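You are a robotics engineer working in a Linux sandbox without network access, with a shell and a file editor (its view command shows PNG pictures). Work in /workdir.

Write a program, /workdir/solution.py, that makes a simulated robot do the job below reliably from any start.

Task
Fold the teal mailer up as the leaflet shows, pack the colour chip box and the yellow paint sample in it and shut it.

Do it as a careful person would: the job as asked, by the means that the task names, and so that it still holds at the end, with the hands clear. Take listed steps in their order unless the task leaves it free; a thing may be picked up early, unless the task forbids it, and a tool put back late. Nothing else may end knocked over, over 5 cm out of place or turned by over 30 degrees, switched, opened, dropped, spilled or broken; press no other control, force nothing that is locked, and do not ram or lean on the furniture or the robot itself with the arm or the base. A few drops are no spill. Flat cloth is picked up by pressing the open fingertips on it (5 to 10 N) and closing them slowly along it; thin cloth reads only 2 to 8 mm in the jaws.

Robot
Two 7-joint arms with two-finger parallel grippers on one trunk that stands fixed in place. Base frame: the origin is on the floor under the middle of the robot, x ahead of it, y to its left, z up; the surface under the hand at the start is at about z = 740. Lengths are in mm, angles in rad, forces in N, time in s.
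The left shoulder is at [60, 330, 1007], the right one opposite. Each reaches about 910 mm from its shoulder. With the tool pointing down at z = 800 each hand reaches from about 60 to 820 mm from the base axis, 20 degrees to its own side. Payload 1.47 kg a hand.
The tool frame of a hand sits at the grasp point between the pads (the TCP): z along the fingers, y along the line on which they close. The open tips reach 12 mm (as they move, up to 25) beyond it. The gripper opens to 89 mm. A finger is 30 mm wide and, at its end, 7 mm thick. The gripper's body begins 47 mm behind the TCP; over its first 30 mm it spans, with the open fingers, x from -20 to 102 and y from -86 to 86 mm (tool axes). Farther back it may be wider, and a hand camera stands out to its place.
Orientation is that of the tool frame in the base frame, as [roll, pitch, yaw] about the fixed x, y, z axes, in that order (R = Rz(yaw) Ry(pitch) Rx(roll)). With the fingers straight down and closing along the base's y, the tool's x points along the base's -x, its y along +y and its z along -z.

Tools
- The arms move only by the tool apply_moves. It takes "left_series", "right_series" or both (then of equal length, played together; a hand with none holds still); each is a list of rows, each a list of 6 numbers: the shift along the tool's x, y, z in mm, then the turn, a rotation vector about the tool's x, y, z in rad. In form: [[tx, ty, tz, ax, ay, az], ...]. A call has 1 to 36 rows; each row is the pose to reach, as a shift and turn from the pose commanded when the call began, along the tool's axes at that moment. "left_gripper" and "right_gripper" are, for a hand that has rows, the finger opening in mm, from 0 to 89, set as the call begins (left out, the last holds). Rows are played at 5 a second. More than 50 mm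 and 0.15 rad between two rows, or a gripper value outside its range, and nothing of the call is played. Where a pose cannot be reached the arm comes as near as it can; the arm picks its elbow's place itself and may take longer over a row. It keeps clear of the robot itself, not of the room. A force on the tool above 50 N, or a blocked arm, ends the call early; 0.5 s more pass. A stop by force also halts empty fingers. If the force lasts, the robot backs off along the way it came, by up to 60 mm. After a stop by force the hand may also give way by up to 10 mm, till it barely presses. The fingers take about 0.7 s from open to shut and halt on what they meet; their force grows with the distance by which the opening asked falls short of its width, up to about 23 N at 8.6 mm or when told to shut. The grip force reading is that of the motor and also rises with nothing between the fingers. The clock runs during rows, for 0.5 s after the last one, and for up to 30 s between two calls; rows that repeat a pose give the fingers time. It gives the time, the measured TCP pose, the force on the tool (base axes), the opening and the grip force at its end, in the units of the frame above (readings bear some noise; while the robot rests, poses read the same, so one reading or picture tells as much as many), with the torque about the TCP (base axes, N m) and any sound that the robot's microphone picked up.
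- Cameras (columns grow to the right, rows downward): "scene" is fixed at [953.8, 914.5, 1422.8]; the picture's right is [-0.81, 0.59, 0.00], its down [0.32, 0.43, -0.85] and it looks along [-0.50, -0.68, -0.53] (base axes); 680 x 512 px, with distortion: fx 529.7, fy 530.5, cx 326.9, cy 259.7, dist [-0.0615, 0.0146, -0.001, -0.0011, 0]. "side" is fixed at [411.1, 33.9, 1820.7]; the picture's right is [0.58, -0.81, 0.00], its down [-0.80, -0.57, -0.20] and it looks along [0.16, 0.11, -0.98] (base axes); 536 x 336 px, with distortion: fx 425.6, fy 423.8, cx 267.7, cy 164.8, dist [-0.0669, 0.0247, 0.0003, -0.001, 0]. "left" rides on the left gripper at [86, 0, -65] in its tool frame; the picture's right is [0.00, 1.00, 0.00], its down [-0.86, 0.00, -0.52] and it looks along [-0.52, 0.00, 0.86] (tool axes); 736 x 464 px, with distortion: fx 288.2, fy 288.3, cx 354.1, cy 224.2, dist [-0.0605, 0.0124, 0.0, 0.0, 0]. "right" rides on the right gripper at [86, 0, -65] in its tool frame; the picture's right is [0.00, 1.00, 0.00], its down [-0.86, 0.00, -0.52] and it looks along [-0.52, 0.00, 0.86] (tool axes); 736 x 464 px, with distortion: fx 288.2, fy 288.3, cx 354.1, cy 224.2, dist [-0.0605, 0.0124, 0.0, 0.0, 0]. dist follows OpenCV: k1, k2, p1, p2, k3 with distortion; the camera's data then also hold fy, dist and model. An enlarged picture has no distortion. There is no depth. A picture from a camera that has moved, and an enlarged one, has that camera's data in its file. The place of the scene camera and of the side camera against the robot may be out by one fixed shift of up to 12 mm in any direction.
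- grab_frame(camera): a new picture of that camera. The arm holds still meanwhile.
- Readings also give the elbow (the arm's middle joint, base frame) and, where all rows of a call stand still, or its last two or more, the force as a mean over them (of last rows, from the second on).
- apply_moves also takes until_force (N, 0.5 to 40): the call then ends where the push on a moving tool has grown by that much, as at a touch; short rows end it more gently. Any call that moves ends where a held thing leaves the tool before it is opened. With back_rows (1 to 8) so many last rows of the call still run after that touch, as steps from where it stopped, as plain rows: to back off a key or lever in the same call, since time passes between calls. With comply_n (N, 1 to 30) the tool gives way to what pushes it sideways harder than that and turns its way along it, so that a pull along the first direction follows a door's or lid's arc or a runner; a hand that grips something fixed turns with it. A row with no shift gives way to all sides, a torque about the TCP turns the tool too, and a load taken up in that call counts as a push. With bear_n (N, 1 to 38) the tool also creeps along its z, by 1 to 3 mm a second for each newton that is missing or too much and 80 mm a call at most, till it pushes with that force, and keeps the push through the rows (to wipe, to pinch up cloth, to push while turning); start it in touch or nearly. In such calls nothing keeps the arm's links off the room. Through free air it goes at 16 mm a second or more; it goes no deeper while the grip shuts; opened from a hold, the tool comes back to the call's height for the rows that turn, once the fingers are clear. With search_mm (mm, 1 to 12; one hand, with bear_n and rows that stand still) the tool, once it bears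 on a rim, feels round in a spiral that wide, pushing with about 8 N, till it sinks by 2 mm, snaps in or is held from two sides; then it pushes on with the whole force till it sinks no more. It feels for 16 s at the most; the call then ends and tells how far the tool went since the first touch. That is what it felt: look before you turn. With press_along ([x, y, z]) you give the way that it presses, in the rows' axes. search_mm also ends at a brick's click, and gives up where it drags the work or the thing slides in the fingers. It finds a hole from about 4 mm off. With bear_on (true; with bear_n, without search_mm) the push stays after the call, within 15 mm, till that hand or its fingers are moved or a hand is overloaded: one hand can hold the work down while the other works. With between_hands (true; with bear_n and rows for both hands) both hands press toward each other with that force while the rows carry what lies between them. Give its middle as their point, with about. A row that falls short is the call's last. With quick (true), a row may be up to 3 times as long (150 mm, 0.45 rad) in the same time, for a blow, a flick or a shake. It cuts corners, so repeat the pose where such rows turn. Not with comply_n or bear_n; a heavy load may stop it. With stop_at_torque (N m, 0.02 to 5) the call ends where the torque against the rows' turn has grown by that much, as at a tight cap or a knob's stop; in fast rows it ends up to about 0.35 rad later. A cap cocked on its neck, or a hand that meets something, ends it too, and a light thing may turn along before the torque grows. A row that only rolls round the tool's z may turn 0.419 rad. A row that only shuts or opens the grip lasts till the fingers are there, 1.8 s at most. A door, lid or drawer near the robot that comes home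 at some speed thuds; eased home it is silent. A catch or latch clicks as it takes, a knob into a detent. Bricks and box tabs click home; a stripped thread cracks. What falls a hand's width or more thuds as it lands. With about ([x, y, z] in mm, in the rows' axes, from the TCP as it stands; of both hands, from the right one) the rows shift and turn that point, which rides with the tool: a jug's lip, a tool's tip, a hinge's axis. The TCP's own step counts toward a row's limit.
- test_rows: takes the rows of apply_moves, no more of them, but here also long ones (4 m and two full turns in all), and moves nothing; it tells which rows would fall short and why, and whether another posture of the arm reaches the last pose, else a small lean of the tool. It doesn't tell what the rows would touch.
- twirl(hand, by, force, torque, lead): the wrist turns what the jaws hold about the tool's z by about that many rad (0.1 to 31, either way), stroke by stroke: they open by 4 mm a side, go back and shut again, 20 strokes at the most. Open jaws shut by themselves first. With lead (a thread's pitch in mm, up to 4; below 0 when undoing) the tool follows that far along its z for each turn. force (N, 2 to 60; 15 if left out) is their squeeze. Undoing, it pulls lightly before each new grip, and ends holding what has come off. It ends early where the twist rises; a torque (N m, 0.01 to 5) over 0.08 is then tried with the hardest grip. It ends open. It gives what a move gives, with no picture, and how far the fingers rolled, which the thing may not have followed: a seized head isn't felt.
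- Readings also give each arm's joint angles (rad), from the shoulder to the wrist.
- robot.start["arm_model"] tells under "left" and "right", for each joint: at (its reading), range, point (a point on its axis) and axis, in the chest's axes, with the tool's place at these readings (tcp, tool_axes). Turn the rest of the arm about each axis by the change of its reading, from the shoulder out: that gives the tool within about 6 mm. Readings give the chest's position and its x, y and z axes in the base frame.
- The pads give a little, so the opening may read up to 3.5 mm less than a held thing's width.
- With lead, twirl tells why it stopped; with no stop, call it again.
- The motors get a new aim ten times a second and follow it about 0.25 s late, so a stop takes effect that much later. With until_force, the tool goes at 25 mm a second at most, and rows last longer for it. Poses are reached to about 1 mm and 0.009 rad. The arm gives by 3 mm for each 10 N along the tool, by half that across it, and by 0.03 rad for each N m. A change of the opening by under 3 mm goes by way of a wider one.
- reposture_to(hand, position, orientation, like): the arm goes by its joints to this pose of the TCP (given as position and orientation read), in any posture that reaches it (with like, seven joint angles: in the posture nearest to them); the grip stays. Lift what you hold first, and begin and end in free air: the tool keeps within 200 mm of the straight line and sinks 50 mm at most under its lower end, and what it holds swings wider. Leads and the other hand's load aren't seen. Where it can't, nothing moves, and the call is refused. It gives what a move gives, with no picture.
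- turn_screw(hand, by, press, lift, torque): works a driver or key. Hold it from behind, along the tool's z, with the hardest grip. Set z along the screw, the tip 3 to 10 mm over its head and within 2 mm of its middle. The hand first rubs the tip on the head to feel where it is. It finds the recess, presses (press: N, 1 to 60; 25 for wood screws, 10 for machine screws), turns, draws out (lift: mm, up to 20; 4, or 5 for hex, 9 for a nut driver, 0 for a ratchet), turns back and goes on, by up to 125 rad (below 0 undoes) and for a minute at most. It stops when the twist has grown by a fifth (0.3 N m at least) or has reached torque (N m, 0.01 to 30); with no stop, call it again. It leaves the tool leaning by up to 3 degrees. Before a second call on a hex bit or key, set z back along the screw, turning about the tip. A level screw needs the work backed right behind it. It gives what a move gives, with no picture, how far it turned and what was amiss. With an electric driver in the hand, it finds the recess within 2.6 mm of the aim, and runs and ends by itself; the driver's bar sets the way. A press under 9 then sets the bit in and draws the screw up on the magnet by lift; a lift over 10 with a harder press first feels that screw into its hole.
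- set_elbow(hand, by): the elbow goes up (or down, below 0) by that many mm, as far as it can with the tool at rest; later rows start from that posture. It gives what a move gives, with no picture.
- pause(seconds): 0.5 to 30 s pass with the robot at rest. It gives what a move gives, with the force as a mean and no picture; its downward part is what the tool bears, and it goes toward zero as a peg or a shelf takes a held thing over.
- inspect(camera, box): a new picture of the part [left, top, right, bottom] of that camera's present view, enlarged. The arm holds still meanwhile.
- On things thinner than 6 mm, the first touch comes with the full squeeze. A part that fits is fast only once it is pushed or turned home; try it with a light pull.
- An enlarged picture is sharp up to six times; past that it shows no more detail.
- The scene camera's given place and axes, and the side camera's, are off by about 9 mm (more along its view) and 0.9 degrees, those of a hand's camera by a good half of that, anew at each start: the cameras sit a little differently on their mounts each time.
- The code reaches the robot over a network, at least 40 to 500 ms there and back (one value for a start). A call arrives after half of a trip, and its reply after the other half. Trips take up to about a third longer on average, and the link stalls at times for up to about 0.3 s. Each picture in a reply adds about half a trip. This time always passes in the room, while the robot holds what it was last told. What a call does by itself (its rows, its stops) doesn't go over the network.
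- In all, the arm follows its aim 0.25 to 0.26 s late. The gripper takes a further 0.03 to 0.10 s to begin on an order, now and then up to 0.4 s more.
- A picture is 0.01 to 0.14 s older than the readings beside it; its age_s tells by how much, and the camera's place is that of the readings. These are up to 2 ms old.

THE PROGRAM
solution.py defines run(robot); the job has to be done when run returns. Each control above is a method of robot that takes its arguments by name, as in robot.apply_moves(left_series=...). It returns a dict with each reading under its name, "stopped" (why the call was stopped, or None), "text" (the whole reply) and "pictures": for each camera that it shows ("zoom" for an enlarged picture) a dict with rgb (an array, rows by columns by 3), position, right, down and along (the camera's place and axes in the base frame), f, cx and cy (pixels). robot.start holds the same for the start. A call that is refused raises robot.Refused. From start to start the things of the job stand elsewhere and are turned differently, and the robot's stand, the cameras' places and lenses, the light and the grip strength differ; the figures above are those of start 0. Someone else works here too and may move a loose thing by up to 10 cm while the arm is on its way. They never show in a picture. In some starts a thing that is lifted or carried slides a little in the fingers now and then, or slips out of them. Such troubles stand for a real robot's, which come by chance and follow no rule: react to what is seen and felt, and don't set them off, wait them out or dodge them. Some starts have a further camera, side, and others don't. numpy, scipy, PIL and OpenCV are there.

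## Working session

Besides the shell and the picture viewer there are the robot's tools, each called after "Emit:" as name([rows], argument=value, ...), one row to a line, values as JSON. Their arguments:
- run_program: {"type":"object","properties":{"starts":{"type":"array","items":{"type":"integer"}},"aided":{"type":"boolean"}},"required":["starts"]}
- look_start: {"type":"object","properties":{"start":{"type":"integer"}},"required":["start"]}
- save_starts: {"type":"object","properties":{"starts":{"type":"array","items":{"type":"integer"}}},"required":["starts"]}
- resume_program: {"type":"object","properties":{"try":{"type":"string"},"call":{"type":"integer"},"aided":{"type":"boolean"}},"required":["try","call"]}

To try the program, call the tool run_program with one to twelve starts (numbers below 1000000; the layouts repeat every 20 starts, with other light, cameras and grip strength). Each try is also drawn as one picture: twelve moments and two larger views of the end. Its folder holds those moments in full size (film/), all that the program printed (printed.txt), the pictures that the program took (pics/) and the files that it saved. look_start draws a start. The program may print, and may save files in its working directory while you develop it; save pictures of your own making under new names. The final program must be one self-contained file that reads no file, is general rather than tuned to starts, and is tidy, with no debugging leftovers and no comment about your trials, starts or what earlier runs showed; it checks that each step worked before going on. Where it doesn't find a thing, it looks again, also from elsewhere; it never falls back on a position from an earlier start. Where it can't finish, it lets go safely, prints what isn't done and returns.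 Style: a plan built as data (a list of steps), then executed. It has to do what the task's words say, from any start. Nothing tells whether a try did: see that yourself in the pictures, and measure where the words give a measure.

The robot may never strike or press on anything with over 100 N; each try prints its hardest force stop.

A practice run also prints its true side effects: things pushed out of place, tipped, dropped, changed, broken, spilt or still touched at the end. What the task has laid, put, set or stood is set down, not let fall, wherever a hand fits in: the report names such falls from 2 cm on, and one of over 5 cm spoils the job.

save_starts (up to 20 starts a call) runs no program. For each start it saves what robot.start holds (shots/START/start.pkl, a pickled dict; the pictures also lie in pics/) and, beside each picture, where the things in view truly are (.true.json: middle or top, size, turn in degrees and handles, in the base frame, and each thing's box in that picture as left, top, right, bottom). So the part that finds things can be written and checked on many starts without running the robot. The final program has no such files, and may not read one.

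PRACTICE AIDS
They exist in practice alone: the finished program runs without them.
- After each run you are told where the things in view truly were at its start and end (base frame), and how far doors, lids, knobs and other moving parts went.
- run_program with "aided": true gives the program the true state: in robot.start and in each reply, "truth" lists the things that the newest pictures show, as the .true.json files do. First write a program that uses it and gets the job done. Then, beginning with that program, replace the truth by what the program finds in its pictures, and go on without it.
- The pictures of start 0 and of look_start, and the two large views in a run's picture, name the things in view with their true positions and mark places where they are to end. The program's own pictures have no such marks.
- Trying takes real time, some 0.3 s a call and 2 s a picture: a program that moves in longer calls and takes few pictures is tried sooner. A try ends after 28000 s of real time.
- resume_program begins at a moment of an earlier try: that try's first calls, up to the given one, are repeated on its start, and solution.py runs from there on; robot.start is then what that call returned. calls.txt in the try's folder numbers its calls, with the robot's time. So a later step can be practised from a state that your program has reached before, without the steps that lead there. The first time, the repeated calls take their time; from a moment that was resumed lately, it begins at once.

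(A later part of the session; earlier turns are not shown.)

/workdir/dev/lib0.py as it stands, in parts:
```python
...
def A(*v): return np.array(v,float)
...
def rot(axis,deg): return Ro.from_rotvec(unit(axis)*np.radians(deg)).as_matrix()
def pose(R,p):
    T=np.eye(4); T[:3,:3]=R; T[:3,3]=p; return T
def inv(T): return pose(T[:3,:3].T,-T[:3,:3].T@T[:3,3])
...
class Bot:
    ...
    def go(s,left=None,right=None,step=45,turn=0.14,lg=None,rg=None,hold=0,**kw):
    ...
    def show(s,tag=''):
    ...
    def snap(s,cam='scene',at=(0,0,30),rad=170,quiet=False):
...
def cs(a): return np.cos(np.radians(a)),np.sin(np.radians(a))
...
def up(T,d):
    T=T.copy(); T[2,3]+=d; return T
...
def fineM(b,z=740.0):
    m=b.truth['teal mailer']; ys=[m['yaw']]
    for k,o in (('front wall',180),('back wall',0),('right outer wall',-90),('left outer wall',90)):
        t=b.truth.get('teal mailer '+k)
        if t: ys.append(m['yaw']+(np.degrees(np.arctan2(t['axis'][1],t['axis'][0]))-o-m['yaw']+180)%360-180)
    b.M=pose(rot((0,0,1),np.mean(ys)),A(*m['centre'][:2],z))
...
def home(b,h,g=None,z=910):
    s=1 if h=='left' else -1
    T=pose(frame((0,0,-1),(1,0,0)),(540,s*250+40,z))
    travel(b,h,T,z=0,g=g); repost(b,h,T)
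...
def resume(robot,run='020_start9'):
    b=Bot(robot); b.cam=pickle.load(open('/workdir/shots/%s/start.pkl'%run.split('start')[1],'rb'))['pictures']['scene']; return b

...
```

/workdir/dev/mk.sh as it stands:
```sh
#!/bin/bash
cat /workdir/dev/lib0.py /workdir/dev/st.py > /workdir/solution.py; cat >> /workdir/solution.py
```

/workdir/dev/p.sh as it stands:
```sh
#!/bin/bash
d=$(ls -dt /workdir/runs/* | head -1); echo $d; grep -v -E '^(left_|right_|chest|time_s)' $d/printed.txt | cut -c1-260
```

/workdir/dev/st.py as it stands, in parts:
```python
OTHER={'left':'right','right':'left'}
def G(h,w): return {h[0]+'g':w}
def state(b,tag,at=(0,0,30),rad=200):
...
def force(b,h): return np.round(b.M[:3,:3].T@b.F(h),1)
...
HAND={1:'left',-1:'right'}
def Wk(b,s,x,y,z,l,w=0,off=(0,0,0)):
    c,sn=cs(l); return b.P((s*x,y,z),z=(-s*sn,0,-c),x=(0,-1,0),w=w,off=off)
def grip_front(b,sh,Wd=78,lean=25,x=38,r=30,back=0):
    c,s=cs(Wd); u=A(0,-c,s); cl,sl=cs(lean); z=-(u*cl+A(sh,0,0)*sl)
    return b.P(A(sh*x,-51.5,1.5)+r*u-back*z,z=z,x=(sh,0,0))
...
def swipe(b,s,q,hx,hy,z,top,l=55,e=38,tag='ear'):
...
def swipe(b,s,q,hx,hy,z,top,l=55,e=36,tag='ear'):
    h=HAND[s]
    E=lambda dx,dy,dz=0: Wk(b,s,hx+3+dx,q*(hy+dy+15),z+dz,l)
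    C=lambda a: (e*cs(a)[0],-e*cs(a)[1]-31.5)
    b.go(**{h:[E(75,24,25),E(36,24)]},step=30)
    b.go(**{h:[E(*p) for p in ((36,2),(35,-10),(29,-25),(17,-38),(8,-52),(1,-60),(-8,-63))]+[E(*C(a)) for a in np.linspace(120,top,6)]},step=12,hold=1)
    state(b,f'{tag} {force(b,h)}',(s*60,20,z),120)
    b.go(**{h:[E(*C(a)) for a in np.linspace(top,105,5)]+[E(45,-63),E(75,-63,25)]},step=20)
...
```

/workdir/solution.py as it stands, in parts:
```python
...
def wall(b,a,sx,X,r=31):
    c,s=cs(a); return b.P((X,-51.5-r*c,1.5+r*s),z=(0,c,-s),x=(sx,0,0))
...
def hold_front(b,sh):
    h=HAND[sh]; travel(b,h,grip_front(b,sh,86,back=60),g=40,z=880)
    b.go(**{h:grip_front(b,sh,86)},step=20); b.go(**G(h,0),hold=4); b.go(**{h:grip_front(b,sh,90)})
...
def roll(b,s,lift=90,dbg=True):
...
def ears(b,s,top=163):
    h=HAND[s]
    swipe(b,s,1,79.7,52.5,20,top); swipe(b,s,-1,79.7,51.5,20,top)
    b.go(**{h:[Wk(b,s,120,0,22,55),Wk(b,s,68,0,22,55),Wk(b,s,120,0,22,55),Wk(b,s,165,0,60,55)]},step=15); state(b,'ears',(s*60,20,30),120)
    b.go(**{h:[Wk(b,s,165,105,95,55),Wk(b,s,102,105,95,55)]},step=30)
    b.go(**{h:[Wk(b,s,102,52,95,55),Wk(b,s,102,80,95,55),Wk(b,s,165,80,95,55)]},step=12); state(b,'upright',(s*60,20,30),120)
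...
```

```bash
cd /workdir; cat dev/geo.py; cat dev/ortho.py; cat dev/sheet.py
```

```text
import numpy as np, cv2, pickle, sys
sys.path.insert(0,'/workdir/dev')
from lib0 import *
def obox(c,h,R=np.eye(3)): return (np.asarray(R,float),np.asarray(c,float),np.asarray(h,float))
def link(a,b,hx,r):
    a=np.asarray(a,float); b=np.asarray(b,float); z=unit(b-a); R=frame(z,(1,0,0) if abs(z[0])<.9 and abs(z[1])>1e-6 else (0,1,0))
    return obox((a+b)/2,(hx,r,np.linalg.norm(b-a)/2+r*.5),R)
def hand(w):
    t=tipz(w); B={}
    for s,n in ((1,'+'),(-1,'-')):
        B['pad'+n]=obox((0,s*(w/2+2),t-19),(15,2,19))
        B['plate'+n]=obox((0,s*(w/2+4),t-20.3),(15,3,18.8))
        B['rib'+n]=obox((0,s*(w/2+9.5),t-26.5),(8.5,3.5,18.5))
        j=A(0,s*(w/2+26),t-61); piv=A(0,s*(w/2+11),t-46)
        B['fj'+n]=link(piv,j,9,6)
        B['ink'+n]=link(piv,(0,s*20,-76),13,6)
        d=j[1:]*[s,1]-[35,-90.9]; a=np.arctan2(d[1],d[0])-np.arctan2(42.039,35.465)
        e=np.array([35,-90.9])+np.array([[np.cos(a),-np.sin(a)],[np.sin(a),np.cos(a)]])@[45.5,25]
        E=A(0,s*e[0],e[1])
        B['ok1'+n]=link(j,E,6,6); B['ok2'+n]=link(E,(0,s*35,-90.9),6,6)
    B['body1']=obox((3.5,0,-62),(26,50,18)); B['body2']=obox((1.5,0,-97),(31,50,18)); B['body3']=obox((0,0,-132),(36,47,18))
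    B['black']=obox((-44,0,-97.5),(12,17,20))
    B['cam']=obox((90,0,-81),(13,13,13),rot((0,1,0),-31))
    B['rod']=link((35,0,-120),(82,0,-91),5,5)
    for k in (0,30,60): B[f'wrist{k}']=obox((0,0,-215),(41,11,65),rot((0,0,1),k)); B[f'wristb{k}']=obox((0,0,-215),(11,41,65),rot((0,0,1),k))
    B['conn']=obox((0,-45,-160),(10,8,10))
    return B
def hand_at(T,w): return {k:(T[:3,:3]@R,app(T,c),h) for k,(R,c,h) in hand(w).items()}
def box_pts(bx,d=5):
    R,c,h=bx; g=[np.linspace(-v,v,max(2,int(2*v/d)+1)) for v in h]
    P=np.stack(np.meshgrid(*g,indexing='ij'),-1).reshape(-1,3); P=P[(np.abs(np.abs(P)-h)<1e-6).any(1)]
    return P@R.T+c
def sdf(bx,P):
    R,c,h=bx; q=np.abs((P-c)@R)-h
def near(H,P):
    d={k:sdf(b,P).min() for k,b in H.items()}; k=min(d,key=d.get); return d[k],k
def hand_hand(H1,H2):
    best=(1e9,)
    for k,b in H1.items():
        if min(np.linalg.norm(b[1]-o[1])-np.linalg.norm(b[2])-np.linalg.norm(o[2]) for o in H2.values())>best[0]: continue
        d,k2=near(H2,box_pts(b,10))
        if d<best[0]: best=(d,k,k2)
    return best
arc=[(71.7+49.8*np.sin(a)/np.sin(1.25),112+41*(1-np.cos(a))/(1-np.cos(1.25))) for a in np.linspace(0,1.25,7)]
cor=[(47+20*np.cos(a),241.5+20*np.sin(a)) for a in np.linspace(0,np.pi/2,5)]
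mir=lambda p:[(-x,y) for x,y in p]
PAN={'base':(None,None,None,[(-83,-51.5),(83,-51.5),(83,51.5),(-83,51.5)]),
 'front wall':('base',(0,-51.5),(-1,0),[(-79.7,-51.5),(79.7,-51.5),(79.7,-109.3),(-79.7,-109.3)]),
 'back wall':('base',(0,51.5),(1,0),[(-79.7,51.5),(79.7,51.5),(79.7,110),(-79.7,110)]),
 'lid':('back wall',(0,110),(1,0),[(-71.7,110),(71.7,110),(71.7,209),(-71.7,209)]),
 'tuck flap':('lid',(0,209),(1,0),[(67,209)]+cor+mir(cor[::-1])+[(-67,209)])}
for s,n in ((1,'right '),(-1,'left ')):
    m=lambda p:[(s*x,y) for x,y in p]
    ear=[(79.7,54.5),(123,54.5),(126,57.5),(126,92),(104,107),(79.7,107)]
    PAN[n+'back ear']=('back wall',(s*79.7,0),(0,-s),m(ear))
    PAN[n+'front ear']=('front wall',(s*79.7,0),(0,-s),m([(x,-y) for x,y in ear]))
    PAN[n+'outer wall']=('base',(s*83,0),(0,-s),m([(83,-52.5),(141.5,-52.5),(141.5,52.5),(83,52.5)]))
    PAN[n+'wall top']=(n+'outer wall',(s*141.5,0),(0,-s),m([(141.5,-48),(148.5,-48),(148.5,48),(141.5,48)]))
    PAN[n+'inner wall']=(n+'wall top',(s*148.5,0),(0,-s),m([(148.5,-48),(204,-45),(204,-8.5),(207.5,-8.5),(207.5,8.5),(204,8.5),(204,45),(148.5,48)]))
    PAN[n+'lid wing']=('lid',(s*71.7,0),(0,-s),m(arc+[(121.5,185),(71.7,202)]))
def _pts(poly,d=3):
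    p=np.array(poly,float); out=[]
    for a,b in zip(p,np.roll(p,-1,0)):
        out.append(np.linspace(a,b,max(2,int(np.linalg.norm(b-a)/1.5))))
    g=np.stack(np.meshgrid(np.arange(p[:,0].min(),p[:,0].max(),d),np.arange(p[:,1].min(),p[:,1].max(),d)),-1).reshape(-1,2)
    out.append(np.array([q for q in g if cv2.pointPolygonTest(p.astype(np.float32),tuple(map(float,q)),False)>0]).reshape(-1,2))
    q=np.vstack(out); return np.c_[q,np.full(len(q),1.5)]
PTS={k:_pts(v[3]) for k,v in PAN.items()}
def panels(ang):
    T={}
    for k,(par,piv,ax,poly) in PAN.items():
        if par is None: T[k]=np.eye(4); continue
        a=ang.get(k,ang.get(k.replace('left ','').replace('right ',''),0))
        R=rot((*ax,0),a); p=A(*piv,1.5); T[k]=T[par]@pose(R,p-R@p)
    return T
def clear(T,w,ang,lim=8):
    H=hand_at(T,w); o={}
    for k,Tp in panels(ang).items():
        d,part=near(H,app(Tp,PTS[k])); d-=1.5
        if d<lim: o[k]=f'{d:.1f}:{part}'
    z=min((c[2]-np.abs(R[2])@h,k) for k,(R,c,h) in H.items() if k[:3] not in('pad','pla','rib'))
    if z[0]<lim: o['table']=f'{z[0]:.1f}:{z[1]}'
    return o
def draw(hands,ang,views=((0,0),(90,0),(0,90)),size=420,scale=0.9,centre=(0,30,100)):
    faces=[]
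    for k,T in panels(ang).items():
        faces.append((app(T,np.c_[np.array(PAN[k][3]),np.full(len(PAN[k][3]),1.5)]),(150,160,40)))
    for i,(T,w) in enumerate(hands):
        for k,(R,c,h) in hand_at(T,w).items():
            for ax in range(3):
                for s in (-1,1):
                    u,v=[a for a in range(3) if a!=ax]; q=np.zeros((4,3)); q[:,ax]=s*h[ax]; q[:,u]=h[u]*np.array([1,1,-1,-1]); q[:,v]=h[v]*np.array([1,-1,-1,1])
                    faces.append((q@R.T+c,((200,200,255),(255,210,200))[i] if k[:4] in('body','wris') else (90,90,90)))
    ims=[]
    for az,el in views:
        r=rot((0,0,1),az)@A(1,0,0); f=rot((0,0,1),az)@rot((1,0,0),-el)@A(0,1,0); u=np.cross(r,f)
        im=np.full((size,size,3),255,np.uint8)
        for q,col in sorted(faces,key=lambda a:-(a[0]@f).mean()):
            d=q-centre; p=np.c_[size/2+scale*d@r,size/2-scale*d@u]; p=np.round(p*8).astype(np.int32)
            cv2.fillPoly(im,[p],col,cv2.LINE_AA,3); cv2.polylines(im,[p],True,(0,0,0),1,cv2.LINE_AA,3)
        ims.append(im)
    return np.hstack(ims)
_m=pickle.load(open('/workdir/shots/0/start.pkl','rb'))['arm_model']
class Arm:
    def __init__(s,h):
        m=_m[h]; s.at=np.array(m['at']); s.pt=np.array(m['point'])+[0,0,1007]; s.ax=np.array([unit(a) for a in m['axis']]); s.lim=np.array(m['range'])
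        s.T0=pose(np.array(m['tool_axes']).T,np.array(m['tcp'])+[0,0,1007]); s.h=h
    def fk(s,q):
        G=np.eye(4); P=[];X=[]
        for i in range(7):
            P.append(app(G,s.pt[i])); X.append(G[:3,:3]@s.ax[i])
            R=Ro.from_rotvec(s.ax[i]*(q[i]-s.at[i])).as_matrix(); G=G@pose(R,s.pt[i]-R@s.pt[i])
        return G@s.T0,np.array(P),np.array(X)
    def ik(s,T,q,n=40):
        q=np.array(q,float)
        for i in range(n):
            G,P,X=s.fk(q); e=np.r_[(T[:3,3]-G[:3,3])/300,Ro.from_matrix(T[:3,:3]@G[:3,:3].T).as_rotvec()]
            if np.linalg.norm(e)<5e-4: break
            J=np.vstack([np.cross(X,G[:3,3]-P).T/300,X.T]); fr=np.ones(7)
            for k in range(2):
                Jf=J*fr; dq=Jf.T@np.linalg.solve(Jf@Jf.T+1e-4*np.eye(6),e); bad=((q+dq<s.lim[:,0])|(q+dq>s.lim[:,1]))
                if not bad.any(): break
                fr[bad]=0
            dq*=min(1,0.3/np.abs(dq).max()); q=np.clip(q+dq,s.lim[:,0],s.lim[:,1])
        return q,np.linalg.norm(e)
    def path(s,Ts,q):
        G=s.fk(q)[0]; worst=0
        for T in Ts:
            d,a=dist(G,T); n=max(1,int(d/40+1),int(a/.14+1))
            for i in range(n): q,e=s.ik(blend(G,T,(i+1)/n),q); worst=max(worst,e)
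            G=T
        return q,worst
def P(p,z=(0,0,-1),x=(0,-1,0),w=0,off=(0,0,0)):
    R=frame(z,x); return pose(R,np.asarray(p,float)-R@(A(0,0,tipz(w))+np.asarray(off,float)))
import numpy as np, cv2, json, sys
def load(f):
    c=json.load(open(f[:-4]+'.json')); c['rgb']=cv2.imread(f)[:,:,::-1]
    for k in ('position','right','down','along'): c[k]=np.array(c[k])
    return c
def project(c,P):
    d=P-c['position']; z=d@c['along']; x=d@c['right']/z; y=d@c['down']/z
    if 'dist' in c:
        k1,k2,p1,p2,k3=c['dist']; r=x*x+y*y; s=1+r*(k1+r*(k2+r*k3))
        x,y=x*s+2*p1*x*y+p2*(r+2*x*x),y*s+p1*(r+2*y*y)+2*p2*x*y
    return np.stack([c['cx']+c['f']*x,c['cy']+c.get('fy',c['f'])*y],-1)
def ortho(c,M,x0,x1,y0,y1,z,s):
    X,Y=np.meshgrid(np.arange(x0,x1,1/s),np.arange(y1,y0,-1/s))
    P=np.stack([X,Y,X*0+z],-1)@M[:3,:3].T+M[:3,3]
    uv=project(c,P).astype(np.float32)
    return cv2.remap(np.ascontiguousarray(c['rgb']),uv[...,0],uv[...,1],cv2.INTER_CUBIC)
import sys,glob
from PIL import Image, ImageDraw
import os
# usage: sheet.py run|last pattern cols width [idx...]
run=sys.argv[1]
if run=='last': run=sorted(glob.glob('/workdir/runs/*'),key=os.path.getmtime)[-1]
else: run=glob.glob('/workdir/runs/'+run+'*')[0]
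pat=sys.argv[2]; cols=int(sys.argv[3]); w=int(sys.argv[4])
fs=sorted(glob.glob(run+'/pics/*'+pat+'*.png')) if pat!='film' else sorted(glob.glob(run+'/film/*.png'))
if len(sys.argv)>5: fs=[fs[int(i)] for i in sys.argv[5:]]
ims=[Image.open(f).convert('RGB') for f in fs]
h=max(int(i.height*w/i.width) for i in ims)
rows=(len(ims)+cols-1)//cols
W=Image.new('RGB',(cols*w,rows*h))
for k,(i,f) in enumerate(zip(ims,fs)):
    j=i.resize((w,int(i.height*w/i.width)),Image.LANCZOS); ImageDraw.Draw(j).text((4,4),f'{k}:'+os.path.basename(f)[:-4],fill=(255,255,0))
    W.paste(j,((k%cols)*w,(k//cols)*h))
W.save('/workdir/v/a.jpg',quality=90); print(run,len(fs),W.size)
```

```bash
cd /workdir
tail -40 solution.py; bash dev/p.sh; python3 dev/sheet.py 036 zoom 4 400
```

```text
    b.go(**{h:[S(282,-20,30),S(248,-20,30)]},step=15)
    b.go(**{h:[arc(a,196-min(a,60)/6,np.interp(a,(0,90,135),(30,22,45))) for a in range(0,136,6)]})
    b.go(**{h:[arc(135,165,52),arc(135,135,55,n=6)]},step=15); state(b,f'slid {force(b,h)}',(0,0,50))
    b.go(**{h:arc(135,125,50,0,8)},**G(h,0),hold=2)
    b.go(**{h:[arc(136,70,45,0,8),arc(138,48,40,0,7)]},step=15); state(b,f'root {force(b,h)}',(0,0,50))
    for d in (8,14,20,25):
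        b.go(**{h:b.M@pose(np.eye(3),(0,-d*.3,-d))@inv(b.M)@arc(138,48,40,0,7)},step=3,hold=2); state(b,f'press {d} {force(b,h)} {where(b,h)}',(0,0,50))
        if force(b,h)[2]>22: break
    b.go(**{h:[arc(138,48,40,0,7),arc(125,70,50,0,9),arc(110,90,55,0,9),arc(90,110,55,0,12),arc(70,130,55,0,30)]},step=20); state(b,'back',(0,0,80))
def swipe(b,s,q,hx,hy,z,top,l=55,e=38,tag='ear'):
    h=HAND[s]
    E=lambda dx,dy,dz=0: Wk(b,s,hx+3+dx,q*(hy+dy+15),z+dz,l)
    C=lambda a: (e*cs(a)[0],-e*cs(a)[1]-31.5)
    b.go(**{h:[E(75,24,25),E(36,24)]},step=30)
    b.go(**{h:[E(*p) for p in ((36,2),(35,-10),(29,-25),(17,-38),(8,-52),(1,-60),(-8,-63))]+[E(*C(a)) for a in range(120,136,5)]},step=10,hold=1)
    for a in range(145,top+1,10):
        b.go(**{h:[E(*C(a-5)),E(*C(a))]},hold=1); state(b,f'{tag} {a} {force(b,h)}',(s*60,20,z),120)
    b.go(**{h:[E(*C(a)) for a in range(top,99,-15)]+[E(45,-63),E(75,-63,25)]},step=20); state(b,tag+' rest',(s*60,20,z),120)
def swipe(b,s,q,hx,hy,z,top,l=55,e=36,tag='ear'):
    h=HAND[s]
    E=lambda dx,dy,dz=0: Wk(b,s,hx+3+dx,q*(hy+dy+15),z+dz,l)
    C=lambda a: (e*cs(a)[0],-e*cs(a)[1]-31.5)
    b.go(**{h:[E(75,24,25),E(36,24)]},step=30)
    b.go(**{h:[E(*p) for p in ((36,2),(35,-10),(29,-25),(17,-38),(8,-52),(1,-60),(-8,-63))]+[E(*C(a)) for a in np.linspace(120,top,6)]},step=12,hold=1)
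    state(b,f'{tag} {force(b,h)}',(s*60,20,z),120)
    b.go(**{h:[E(*C(a)) for a in np.linspace(top,105,5)]+[E(45,-63),E(75,-63,25)]},step=20)
def ears(b,s,top=163):
    h=HAND[s]
    swipe(b,s,1,79.7,52.5,20,top); swipe(b,s,-1,79.7,51.5,20,top)
    b.go(**{h:[Wk(b,s,120,0,22,55),Wk(b,s,68,0,22,55),Wk(b,s,120,0,22,55),Wk(b,s,165,0,60,55)]},step=15); state(b,'ears',(s*60,20,30),120)
    b.go(**{h:[Wk(b,s,165,105,95,55),Wk(b,s,102,105,95,55)]},step=30)
    b.go(**{h:[Wk(b,s,102,52,95,55),Wk(b,s,102,80,95,55),Wk(b,s,165,80,95,55)]},step=12); state(b,'upright',(s*60,20,30),120)
def run(robot):
    b=resume(robot); b.M=pose(rot((0,0,1),90),A(539,41,740))
    hold_front(b,1)
    b.go(right=[Wk(b,-1,190,0,120,55)],rg=0)
    ears(b,-1)
    roll(b,-1)
    b.go(right=up(b.cmd['right'],-6),step=2,hold=5); state(b,f"down {force(b,'right')} {b.r['right_gripper_width']}",(-60,0,30),120)
    b.go(rg=30,hold=2); b.go(right=up(b.cmd['right'],80)); state(b,'free',(-60,0,30),120)
/workdir/runs/036_start9
ear [-1.1 -0.4  1.1]  BW=80 FW=90 -be=156 @[1. 1. 2.] y90 t0
ear [ 0.3  0.7 -0.6]  BW=78 FW=90 -be=85 -fe=161 +be=-12 @[1. 0. 2.] y90 t0
ears  BW=77 FW=90 -be=85 -fe=88 +be=-12 @[1. 1. 2.] y90 t0
upright  BW=87 FW=90 -be=85 -fe=88 +be=-12 @[0. 1. 2.] y90 t0
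down  BW=85 FW=90 -be=85 -fe=88 -h3=6 -h1=34 -h2=6 +be=-12 @[1. 1. 2.] y90 t0
h1  BW=85 FW=90 -be=88 -fe=89 -h3=5 -h1=84 -h2=6 +be=-12 @[1. 1. 2.] y90 t0
g90 [ 0.5 -0.3  1.5]  BW=85 FW=90 -be=90 -fe=90 -h3=12 -h1=90 -h2=78 @[1. 1. 1.] y90 t0
g143 w37 [ 1.1 -0.5  2.2]  BW=86 FW=90 -be=89 -fe=89 -h3=43 -h1=88 -h2=98 @[0. 1. 1.] y90 t0
g162 w25 [ 2.1 -1.1  0.3]  BW=86 FW=90 -be=90 -fe=89 -h3=61 -h1=89 -h2=98 @[0. 1. 2.] y90 t0
g180 w12 [ 4.9 -1.3  1.5]  BW=86 FW=90 -be=89 -fe=89 -h3=74 -h1=89 -h2=90 @[-1.  1.  1.] y90 t0
[shut] t=233.0 | L tip[ 35.7 -50.9  31. ] e[-2.3  0.5 -0.3] F[-3.6 -0.4  0.4] w3.2 | R tip[-77.3  -7.7  24.6] e[2.6 0.3 2.7] F[4.1 0.2 2.8] w18.8
shut  BW=86 FW=90 -be=89 -fe=89 -h3=79 -h1=89 -h2=86 @[-1.  1.  1.] y90 t0
down [ 0.5  5.  13.1] 16.9  BW=86 FW=90 -be=89 -fe=89 -h3=86 -h1=89 -h2=82 @[-1.  0.  1.] y90 t0
  NOTE: heard: click
free  BW=86 FW=90 -be=89 -fe=89 -h3=99 -h1=90 -h2=80 @[1. 1. 1.] y90 t0
/workdir/runs/036_start9 14 (1600, 1204)
```

View /workdir/v/a.jpg

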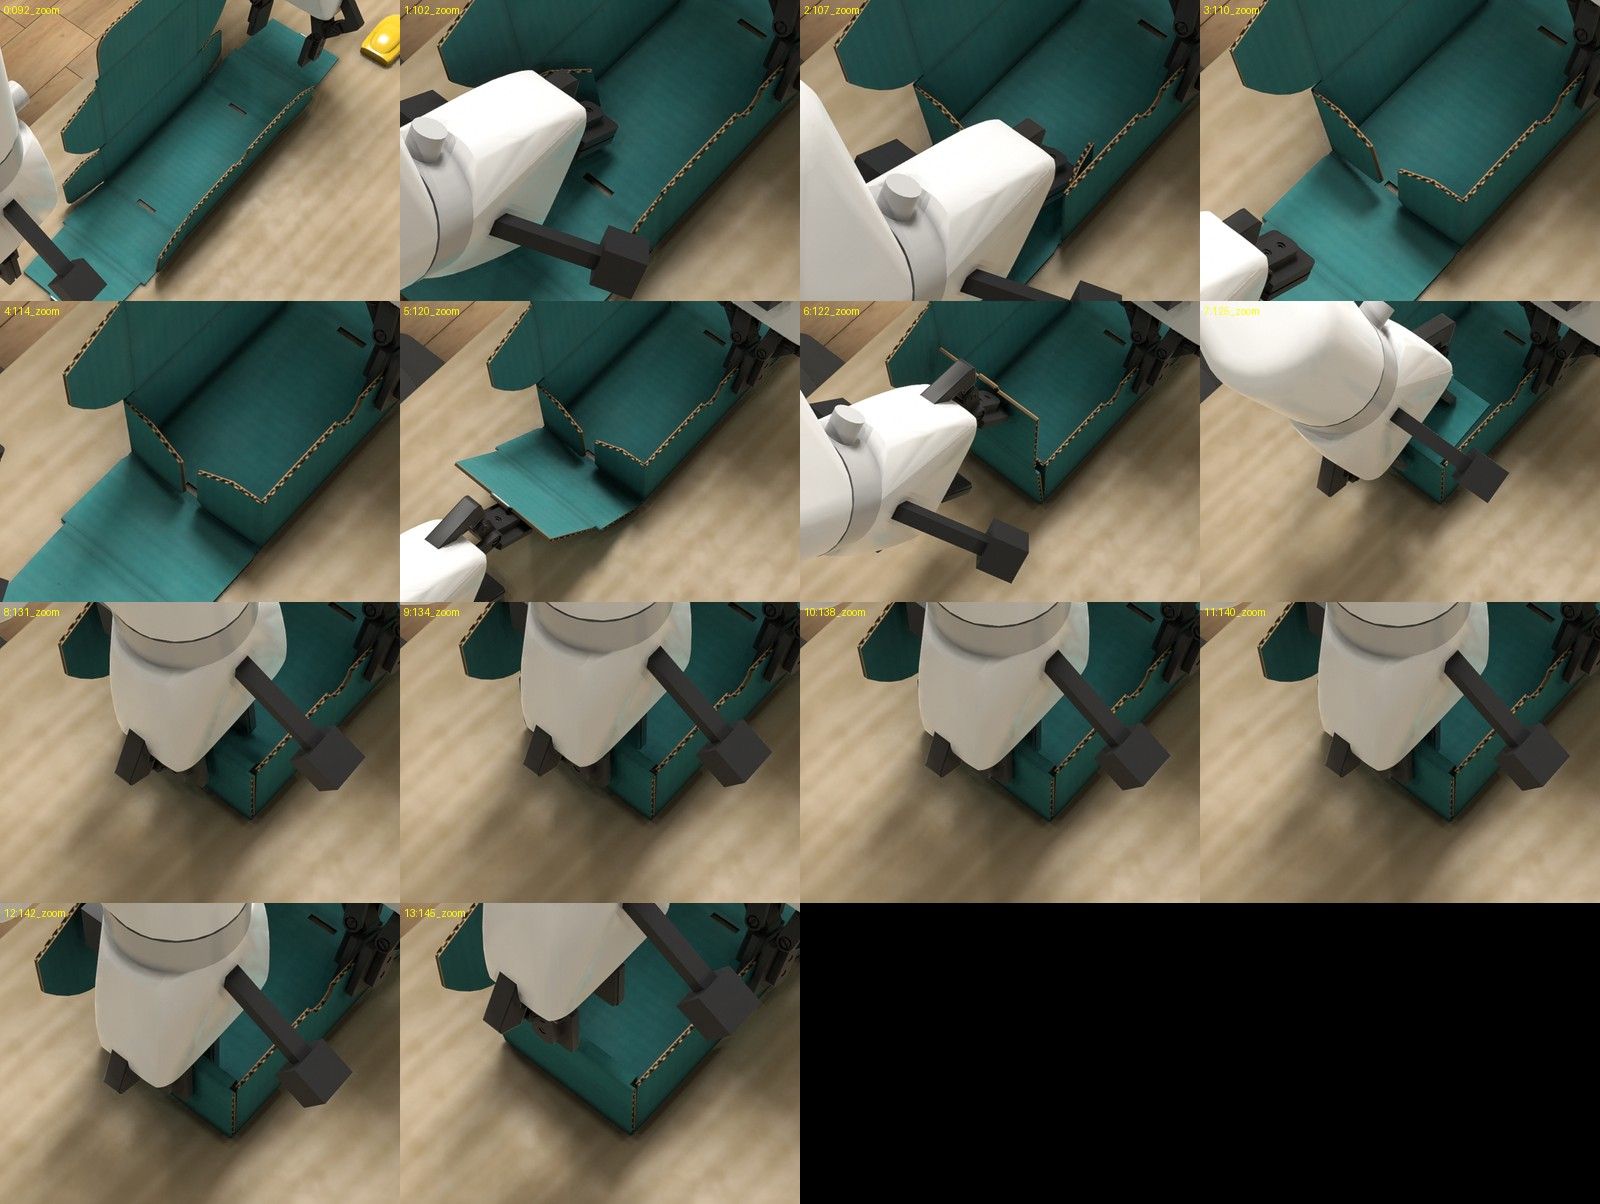

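```bash
cd /workdir; cat >> dev/st.py <<'EOF'
def roll(b,s,piv=126,top=17,dbg=True):
    h=HAND[s]; o=OTHER[h]; w=54; yy=-8; at=(s*80,0,40)
    Af=lambda x,z,l,w=w: Wk(b,s,x,yy,z,l,w,(0,s*w/2,0))
    T0=b.cmd[o].copy()
    def tilt(a): R=rot((0,-s,0),a); p=A(-s*piv,0,0); return b.M@pose(R,p-R@p)@inv(b.M)@T0
    b.go(**{h:[Af(235,75,55)]},**G(h,w)); b.go(**{o:[tilt(a) for a in np.linspace(2,top,6)]}); dbg and state(b,'tilted',at,150)
    b.go(**{h:[Af(215,58,55),Af(172,58,55)]},step=20); 
    b.go(**{o:[tilt(a) for a in np.linspace(top-2,0,8)]}); dbg and state(b,'down',at,150)
    P=[Af(83+102*cs(a)[0],1.5+102*cs(a)[1],np.interp(a,(55,90),(55,45))) for a in range(37,87,7)]
    P+=[Af(np.interp(g,(0,90),(86,76))-np.interp(g,(0,90),(45,38))*cs(g)[1],60+np.interp(g,(0,90),(45,38))*cs(g)[0]+g/60,np.interp(g,(0,90),(45,25))) for g in range(10,91,10)]
    b.go(**{h:P}); dbg and state(b,f'g90 {force(b,h)}',at,150)
    for g,l in ((105,20),(120,15),(132,10),(143,6)):
        c,sn=cs(g); x=76-38*sn+1.5*c; z=60+38*c+1.5*sn; w=(89-x)/cs(l)[0]
        b.go(**{h:Af(x,z,l,w)},hold=1,**G(h,w))
    dbg and state(b,f'g{g} w{w:.0f} {force(b,h)}',at,120)
    for x,z in ((60,27),(66,26),(70,26),(73,26),(76,26),(79,26)):
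        b.go(**{h:Af(x,z,0,w)},hold=1,step=4); print(x,force(b,h),'click' in b.r['text'])
        if dbg and x>60: state(b,'  ',at,120)
    b.go(**{h:Af(74.5,24,0,10)},**G(h,0),hold=3); b.show('shut'); state(b,'shut',at,120)
    b.go(**G(h,30),hold=2); b.go(**{h:up(b.cmd[h],80)}); state(b,'free',at,120)
def let_front(b,sh):
    h=HAND[sh]; b.go(**G(h,30),hold=2); b.go(**{h:grip_front(b,sh,90,back=70)})
def ears(b,s,top=163,upright=True):
    h=HAND[s]
    swipe(b,s,1,79.7,52.5,20,top); swipe(b,s,-1,79.7,51.5,20,top)
    b.go(**{h:[Wk(b,s,120,0,22,55),Wk(b,s,68,0,22,55),Wk(b,s,120,0,22,55),Wk(b,s,165,0,60,55)]},step=15); state(b,'ears',(s*60,20,30),120)
    if upright:
        b.go(**{h:[Wk(b,s,165,105,95,55),Wk(b,s,102,105,95,55)]},step=30)
        b.go(**{h:[Wk(b,s,102,52,95,55),Wk(b,s,102,80,95,55),Wk(b,s,165,80,95,55)]},step=12); state(b,'upright',(s*60,20,30),120)
EOF
bash dev/mk.sh <<'EOF'
def run(robot):
    b=resume(robot); b.M=pose(rot((0,0,1),90),A(539,41,740))
    let_front(b,1)
    b.go(left=[Wk(b,1,190,0,140,55)],lg=0); b.snap(); fineM(b); print(b.M[:3,3])
    hold_front(b,-1)
    ears(b,1,upright=False)
    roll(b,1,84.5,20)
EOF
```

```text
(no output)
```

Emit:
resume_program(try="036_start9", call=112, aided=true)

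```text
start 9: the program ran to its end; ended at 325 s after 47 calls; force stops 0; side effects: sample box front is still touched; picture: runs/037_start9/film.png
truly, at the start (base frame, mm): teal mailer middle [504.0, 56.0, 741.0], turned -100.0 degrees; colour chip box middle [534.0, -185.0, 748.0], turned -107.0 degrees; teal mailer inside top [508.0, 55.0, 743.0], turned -100.0 degrees; yellow paint sample middle [611.0, 310.0, 750.0], turned 91.0 degrees; teal mailer left inner wall middle [536.0, 231.0, 741.0], turned to -0.0 degrees (shut 90.0, open 0.0); teal mailer left wall top middle [531.0, 199.0, 741.0], turned to -0.0 degrees (shut 90.0, open 0.0); teal mailer left front ear middle [445.0, 171.0, 741.0], turned to -0.0 degrees (shut 90.0, open 0.0); teal mailer right inner wall middle [472.0, -119.0, 741.0], turned to -0.0 degrees (shut 90.0, open 0.0); teal mailer left outer wall middle [525.0, 167.0, 741.0], turned to -0.0 degrees (shut 90.0, open 0.0); teal mailer right wall top middle [478.0, -87.0, 741.0], turned to -0.0 degrees (shut 90.0, open 0.0); teal mailer right outer wall middle [484.0, -55.0, 741.0], turned to -0.0 degrees (shut 90.0, open 0.0); teal mailer right front ear middle [407.0, -30.0, 741.0], turned to -0.0 degrees (shut 90.0, open 0.0); teal mailer right back ear middle [564.0, -59.0, 741.0], turned to 0.0 degrees (shut 90.0, open 0.0); teal mailer left back ear middle [601.0, 142.0, 741.0], turned to 0.0 degrees (shut 90.0, open 0.0); teal mailer front wall middle [425.0, 71.0, 741.0], turned to 0.0 degrees (shut 90.0, open 0.0); teal mailer right lid wing middle [645.0, -65.0, 741.0], turned to 0.0 degrees (shut 90.0, open 0.0)
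truly, at the end (base frame, mm): teal mailer middle [539.0, 41.0, 741.0], turned 90.0 degrees; colour chip box middle [715.0, -230.0, 748.0], turned 180.0 degrees; teal mailer inside top [535.0, 41.0, 743.0], turned 90.0 degrees; yellow paint sample middle [611.0, 310.0, 750.0], turned 91.0 degrees; teal mailer left front ear middle [568.0, -39.0, 769.0], turned to 89.4 degrees (shut 90.0, open 0.0); teal mailer front wall middle [591.0, 41.0, 771.0], turned to 90.2 degrees (shut 90.0, open 0.0); teal mailer left wall top middle [539.0, -39.0, 801.0], turned to 80.7 degrees (shut 90.0, open 0.0); teal mailer left inner wall middle [539.0, -35.0, 773.0], turned to 98.5 degrees (shut 90.0, open 0.0); teal mailer left outer wall middle [539.0, -42.0, 771.0], turned to 89.6 degrees (shut 90.0, open 0.0); teal mailer right wall top middle [540.0, 121.0, 801.0], turned to 77.7 degrees (shut 90.0, open 0.0); teal mailer right lid wing middle [480.0, 135.0, 850.0], turned to 0.3 degrees (shut 90.0, open 0.0); teal mailer left back ear middle [508.0, -39.0, 771.0], turned to 89.4 degrees (shut 90.0, open 0.0); teal mailer right inner wall middle [540.0, 118.0, 773.0], turned to 101.4 degrees (shut 90.0, open 0.0); teal mailer right outer wall middle [540.0, 125.0, 771.0], turned to 89.6 degrees (shut 90.0, open 0.0); teal mailer right front ear middle [569.0, 121.0, 769.0], turned to 89.5 degrees (shut 90.0, open 0.0); teal mailer right back ear middle [508.0, 121.0, 771.0], turned to 89.4 degrees (shut 90.0, open 0.0)
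truly, parts that move: teal mailer left inner wall turns from 90 (shut) to 0 (open) degrees: -0 at the start, -0 to 98.8 on the way, 98.5 at the end; teal mailer left wall top turns from 90 (shut) to 0 (open) degrees: -0 at the start, -0 to 97.8 on the way, 80.7 at the end; teal mailer left front ear turns from 90 (shut) to 0 (open) degrees: -0 at the start, -3.7 to 161.8 on the way, 89.4 at the end; teal mailer right inner wall turns from 90 (shut) to 0 (open) degrees: -0 at the start, -0 to 110.4 on the way, 101.4 at the end; teal mailer left outer wall turns from 90 (shut) to 0 (open) degrees: -0 at the start, -0 to 90.4 on the way, 89.6 at the end; teal mailer right wall top turns from 90 (shut) to 0 (open) degrees: -0 at the start, -0.4 to 96.1 on the way, 77.7 at the end; teal mailer right outer wall turns from 90 (shut) to 0 (open) degrees: -0 at the start, -0 to 90.2 on the way, 89.6 at the end; teal mailer right front ear turns from 90 (shut) to 0 (open) degrees: -0 at the start, -3.7 to 161.1 on the way, 89.5 at the end
      left wall top=80; left inner wall=99; left outer wall=90; left front ear=89; left back ear=89; front wall=90; back wall=86; BASE [1. 0. 1.] yaw 90.0 tilt 0
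[539.  42. 740.]
ear [ 0.  -0.9  0. ]  BW=86 FW=90 -be=89 -fe=89 -h3=99 -h1=90 -h2=81 +be=161 @[-1.  0.  2.] y90 t0
ear [ 1.3 -0.1  1.2]  BW=86 FW=90 -be=89 -fe=89 -h3=99 -h1=90 -h2=81 +be=88 +fe=161 @[0. 0. 2.] y90 t0
ears  FW=90 -be=89 -fe=89 -h3=99 -h1=90 -h2=81 +be=88 +fe=88 @[-1.  0.  2.] y90 t0
tilted  BW=84 FW=90 -be=89 -fe=89 -h3=99 -h1=90 -h2=81 +fe=88 @[-6.  0. 30.] y90 t20
down  BW=84 FW=90 -be=89 -fe=90 -h3=99 -h1=90 -h2=81 +be=88 +fe=88 +h3=6 +h1=34 +h2=7 @[ 0. -1.  2.] y90 t0
g90 [-1.  -0.   1.5]  FW=90 -be=89 -fe=89 -h3=99 -h1=90 -h2=81 +be=89 +fe=90 +h3=12 +h1=90 +h2=80 @[0. 0. 2.] y90 t0
g143 w37 [-0.7  0.3  1.5]  FW=90 -be=89 -fe=89 -h3=99 -h1=90 -h2=81 +be=89 +fe=89 +h3=45 +h1=88 +h2=95 @[0. 0. 2.] y90 t0
60 [-2.6 -0.  -0.3] False
66 [-3.1 -0.5 -0.5] False
    FW=90 -be=89 -fe=89 -h3=99 -h1=90 -h2=81 +be=90 +fe=89 +h3=65 +h1=89 +h2=96 @[1. 0. 2.] y90 t0
70 [-5.2 -0.1 -0.2] False
    FW=90 -be=89 -fe=89 -h3=99 -h1=90 -h2=81 +be=89 +fe=89 +h3=65 +h1=89 +h2=96 @[3. 0. 2.] y89 t0
73 [-6.5  0.2 -0.4] False
    FW=90 -be=89 -fe=89 -h3=99 -h1=90 -h2=81 +be=89 +fe=89 +h3=66 +h1=89 +h2=96 @[4. 0. 2.] y89 t1
76 [-8.3 -0.8  0.4] False
    FW=90 -be=89 -fe=89 -h3=99 -h1=90 -h2=81 +be=89 +fe=89 +h3=66 +h1=89 +h2=95 @[6. 1. 2.] y89 t1
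79 [-9.1  1.   0.4] False
    FW=90 -be=89 -fe=89 -h3=99 -h1=90 -h2=81 +be=89 +fe=89 +h3=67 +h1=89 +h2=95 @[7. 1. 2.] y89 t1
[shut] t=319.3 | L tip[79.7 -9.3 26.4] e[ 0.2 -1.1  2.3] F[-1.6  1.4  5. ] w8.9 | R tip[-38.3 -52.7  31.5] e[-0.4 -1.   0.2] F[ 3.3 -0.9  0.5] w3.2
shut  FW=90 -be=89 -fe=89 -h3=99 -h1=90 -h2=81 +be=90 +fe=90 +h3=110 +h1=90 +h2=70 @[ 0. -2.  2.] y89 t0
free  FW=90 -be=89 -fe=89 -h3=99 -h1=90 -h2=81 +be=89 +fe=90 +h3=102 +h1=90 +h2=78 @[-1.  0.  2.] y90 t0
```

```bash
cd /workdir; tail -32 runs/037_start9/calls.txt | cut -c1-150
```

```text
128 277.7 s apply_moves
129 281.8 s apply_moves
130 282.2 s inspect
131 283.9 s apply_moves
132 286.0 s apply_moves
133 286.8 s inspect
134 289.0 s apply_moves
135 291.6 s apply_moves
136 292.1 s inspect
137 296.9 s apply_moves
138 297.4 s inspect
139 299.5 s apply_moves
140 300.9 s apply_moves
141 302.3 s apply_moves
142 303.8 s apply_moves
143 304.5 s inspect
144 306.4 s apply_moves
145 308.0 s apply_moves
146 308.5 s inspect
147 310.2 s apply_moves
148 310.7 s inspect
149 312.4 s apply_moves
150 312.8 s inspect
151 314.5 s apply_moves
152 315.1 s inspect
153 316.7 s apply_moves
154 317.2 s inspect
155 319.3 s apply_moves
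156 319.8 s inspect
157 322.7 s apply_moves
158 324.3 s apply_moves
159 324.8 s inspect
```

```bash
cd /workdir; bash dev/mk.sh <<'EOF'
def run(robot):
    b=resume(robot); b.M=pose(rot((0,0,1),90),A(539,42,740))
    s=1; h='left'; yy=-8; at=(80,0,40); w=37
    Af=lambda x,z,l,w: Wk(b,s,x,yy,z,l,w,(0,s*w/2,0))
    b.go(**{h:[Af(54,20,3,34),Af(55,8,0,34)]},step=5,hold=1,lg=34); state(b,f'low {force(b,h)}',at,120)
    for w in (24,16,0):
        b.go(**{h:Af(79.5,8,0,0)},**G(h,w),hold=2); state(b,f"w{b.r['left_gripper_width']} {force(b,h)} {'click' in b.r['text']}",at,120)
    b.go(**G(h,30),hold=2); b.go(**{h:up(b.cmd[h],90)}); state(b,'free',at,120)
    let_front(b,-1); home(b,'right'); home(b,'left'); state(b,'clear',(0,0,60),200)
EOF
```

```text
(no output)
```

Emit:
resume_program(try="037_start9", call=143, aided=true)

```text
start 9: the program ran to its end; ended at 336 s after 18 calls; force stops 0; side effects: none; picture: runs/038_start9/film.png
truly, at the start (base frame, mm): teal mailer middle [504.0, 56.0, 741.0], turned -100.0 degrees; colour chip box middle [534.0, -185.0, 748.0], turned -107.0 degrees; teal mailer inside top [508.0, 55.0, 743.0], turned -100.0 degrees; yellow paint sample middle [611.0, 310.0, 750.0], turned 91.0 degrees; teal mailer left inner wall middle [536.0, 231.0, 741.0], turned to -0.0 degrees (shut 90.0, open 0.0); teal mailer left wall top middle [531.0, 199.0, 741.0], turned to -0.0 degrees (shut 90.0, open 0.0); teal mailer left front ear middle [445.0, 171.0, 741.0], turned to -0.0 degrees (shut 90.0, open 0.0); teal mailer right inner wall middle [472.0, -119.0, 741.0], turned to -0.0 degrees (shut 90.0, open 0.0); teal mailer left outer wall middle [525.0, 167.0, 741.0], turned to -0.0 degrees (shut 90.0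, open 0.0); teal mailer right wall top middle [478.0, -87.0, 741.0], turned to -0.0 degrees (shut 90.0, open 0.0); teal mailer right outer wall middle [484.0, -55.0, 741.0], turned to -0.0 degrees (shut 90.0, open 0.0); teal mailer right front ear middle [407.0, -30.0, 741.0], turned to -0.0 degrees (shut 90.0, open 0.0); teal mailer right back ear middle [564.0, -59.0, 741.0], turned to 0.0 degrees (shut 90.0, open 0.0); teal mailer left back ear middle [601.0, 142.0, 741.0], turned to 0.0 degrees (shut 90.0, open 0.0); teal mailer front wall middle [425.0, 71.0, 741.0], turned to 0.0 degrees (shut 90.0, open 0.0); teal mailer right lid wing middle [645.0, -65.0, 741.0], turned to 0.0 degrees (shut 90.0, open 0.0)
truly, at the end (base frame, mm): teal mailer middle [540.0, 41.0, 741.0], turned 90.0 degrees; colour chip box middle [715.0, -230.0, 748.0], turned 180.0 degrees; teal mailer inside top [536.0, 41.0, 743.0], turned 90.0 degrees; yellow paint sample middle [611.0, 310.0, 750.0], turned 91.0 degrees; teal mailer right lid wing middle [481.0, 135.0, 850.0], turned to 0.3 degrees (shut 90.0, open 0.0); teal mailer left lid wing middle [480.0, -52.0, 850.0], turned to 1.2 degrees (shut 90.0, open 0.0); teal mailer right wall top middle [540.0, 121.0, 801.0], turned to 79.3 degrees (shut 90.0, open 0.0); teal mailer left wall top middle [539.0, -39.0, 801.0], turned to 80.7 degrees (shut 90.0, open 0.0); teal mailer right outer wall middle [540.0, 124.0, 771.0], turned to 89.6 degrees (shut 90.0, open 0.0); teal mailer left outer wall middle [539.0, -43.0, 771.0], turned to 89.6 degrees (shut 90.0, open 0.0); teal mailer right inner wall middle [540.0, 117.0, 773.0], turned to 99.9 degrees (shut 90.0, open 0.0); teal mailer right back ear middle [509.0, 121.0,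 771.0], turned to 89.4 degrees (shut 90.0, open 0.0); teal mailer right front ear middle [569.0, 121.0, 770.0], turned to 89.5 degrees (shut 90.0, open 0.0); teal mailer left inner wall middle [539.0, -36.0, 773.0], turned to 98.5 degrees (shut 90.0, open 0.0); teal mailer left back ear middle [508.0, -39.0, 771.0], turned to 89.4 degrees (shut 90.0, open 0.0); teal mailer left front ear middle [568.0, -39.0, 770.0], turned to 89.4 degrees (shut 90.0, open 0.0)
truly, parts that move: teal mailer left inner wall turns from 90 (shut) to 0 (open) degrees: -0 at the start, -0 to 98.8 on the way, 98.5 at the end; teal mailer left wall top turns from 90 (shut) to 0 (open) degrees: -0 at the start, -0 to 80.7 on the way, 80.7 at the end; teal mailer left front ear turns from 90 (shut) to 0 (open) degrees: -0 at the start, -0 to 89.5 on the way, 89.4 at the end; teal mailer right inner wall turns from 90 (shut) to 0 (open) degrees: -0 at the start, -0 to 107.2 on the way, 99.9 at the end; teal mailer left outer wall turns from 90 (shut) to 0 (open) degrees: -0 at the start, -0 to 89.6 on the way, 89.6 at the end; teal mailer right wall top turns from 90 (shut) to 0 (open) degrees: -0 at the start, -0 to 96.9 on the way, 79.3 at the end; teal mailer right outer wall turns from 90 (shut) to 0 (open) degrees: -0 at the start, -0 to 90.2 on the way, 89.6 at the end; teal mailer right front ear turns from 90 (shut) to 0 (open) degrees: -0 at the start, -3.6 to 161.8 on the way, 89.5 at the end
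low [-0.3  0.5  1.1]  BW=86 FW=90 -be=89 -fe=89 -h3=98 -h1=90 -h2=81 +be=89 +fe=89 +h3=63 +h1=89 +h2=97 @[-1. -1.  2.] y90 t0
w25.7 [-5.9  0.4  0.7] False  BW=86 FW=90 -be=89 -fe=89 -h3=98 -h1=90 -h2=81 +be=89 +fe=89 +h3=72 +h1=89 +h2=92 @[2. 0. 1.] y89 t0
w17.7 [-3.2  1.3  2.8] False  BW=86 FW=90 -be=89 -fe=90 -h3=98 -h1=90 -h2=81 +be=89 +fe=89 +h3=96 +h1=89 +h2=75 @[ 1. -1.  1.] y89 t0
w9.3 [-1.1  0.8  3. ] False  BW=86 FW=90 -be=89 -fe=90 -h3=98 -h1=90 -h2=81 +be=90 +fe=90 +h3=107 +h1=90 +h2=73 @[-1. -1.  2.] y90 t0
free  FW=90 -be=89 -fe=89 -h3=98 -h1=90 -h2=81 +be=89 +fe=90 +h3=100 +h1=90 +h2=79 @[-1. -1.  2.] y90 t0
clear  -be=89 -fe=89 -h3=98 -h1=90 -h2=81 +be=89 +fe=90 +h3=100 +h1=90 +h2=79 @[-1. -1.  1.] y90 t0
```

```bash
cd /workdir; grep -n -i "click\|heard" runs/03[678]*/printed.txt; ls runs/038_start9; python3 dev/sheet.py last zoom 3 500 0 -2 -1
```

```text
runs/036_start9/printed.txt:14:  NOTE: heard: click
calls.txt
film
film.png
pics
printed.txt
solution.py
/workdir/runs/038_start9 3 (1500, 377)
```

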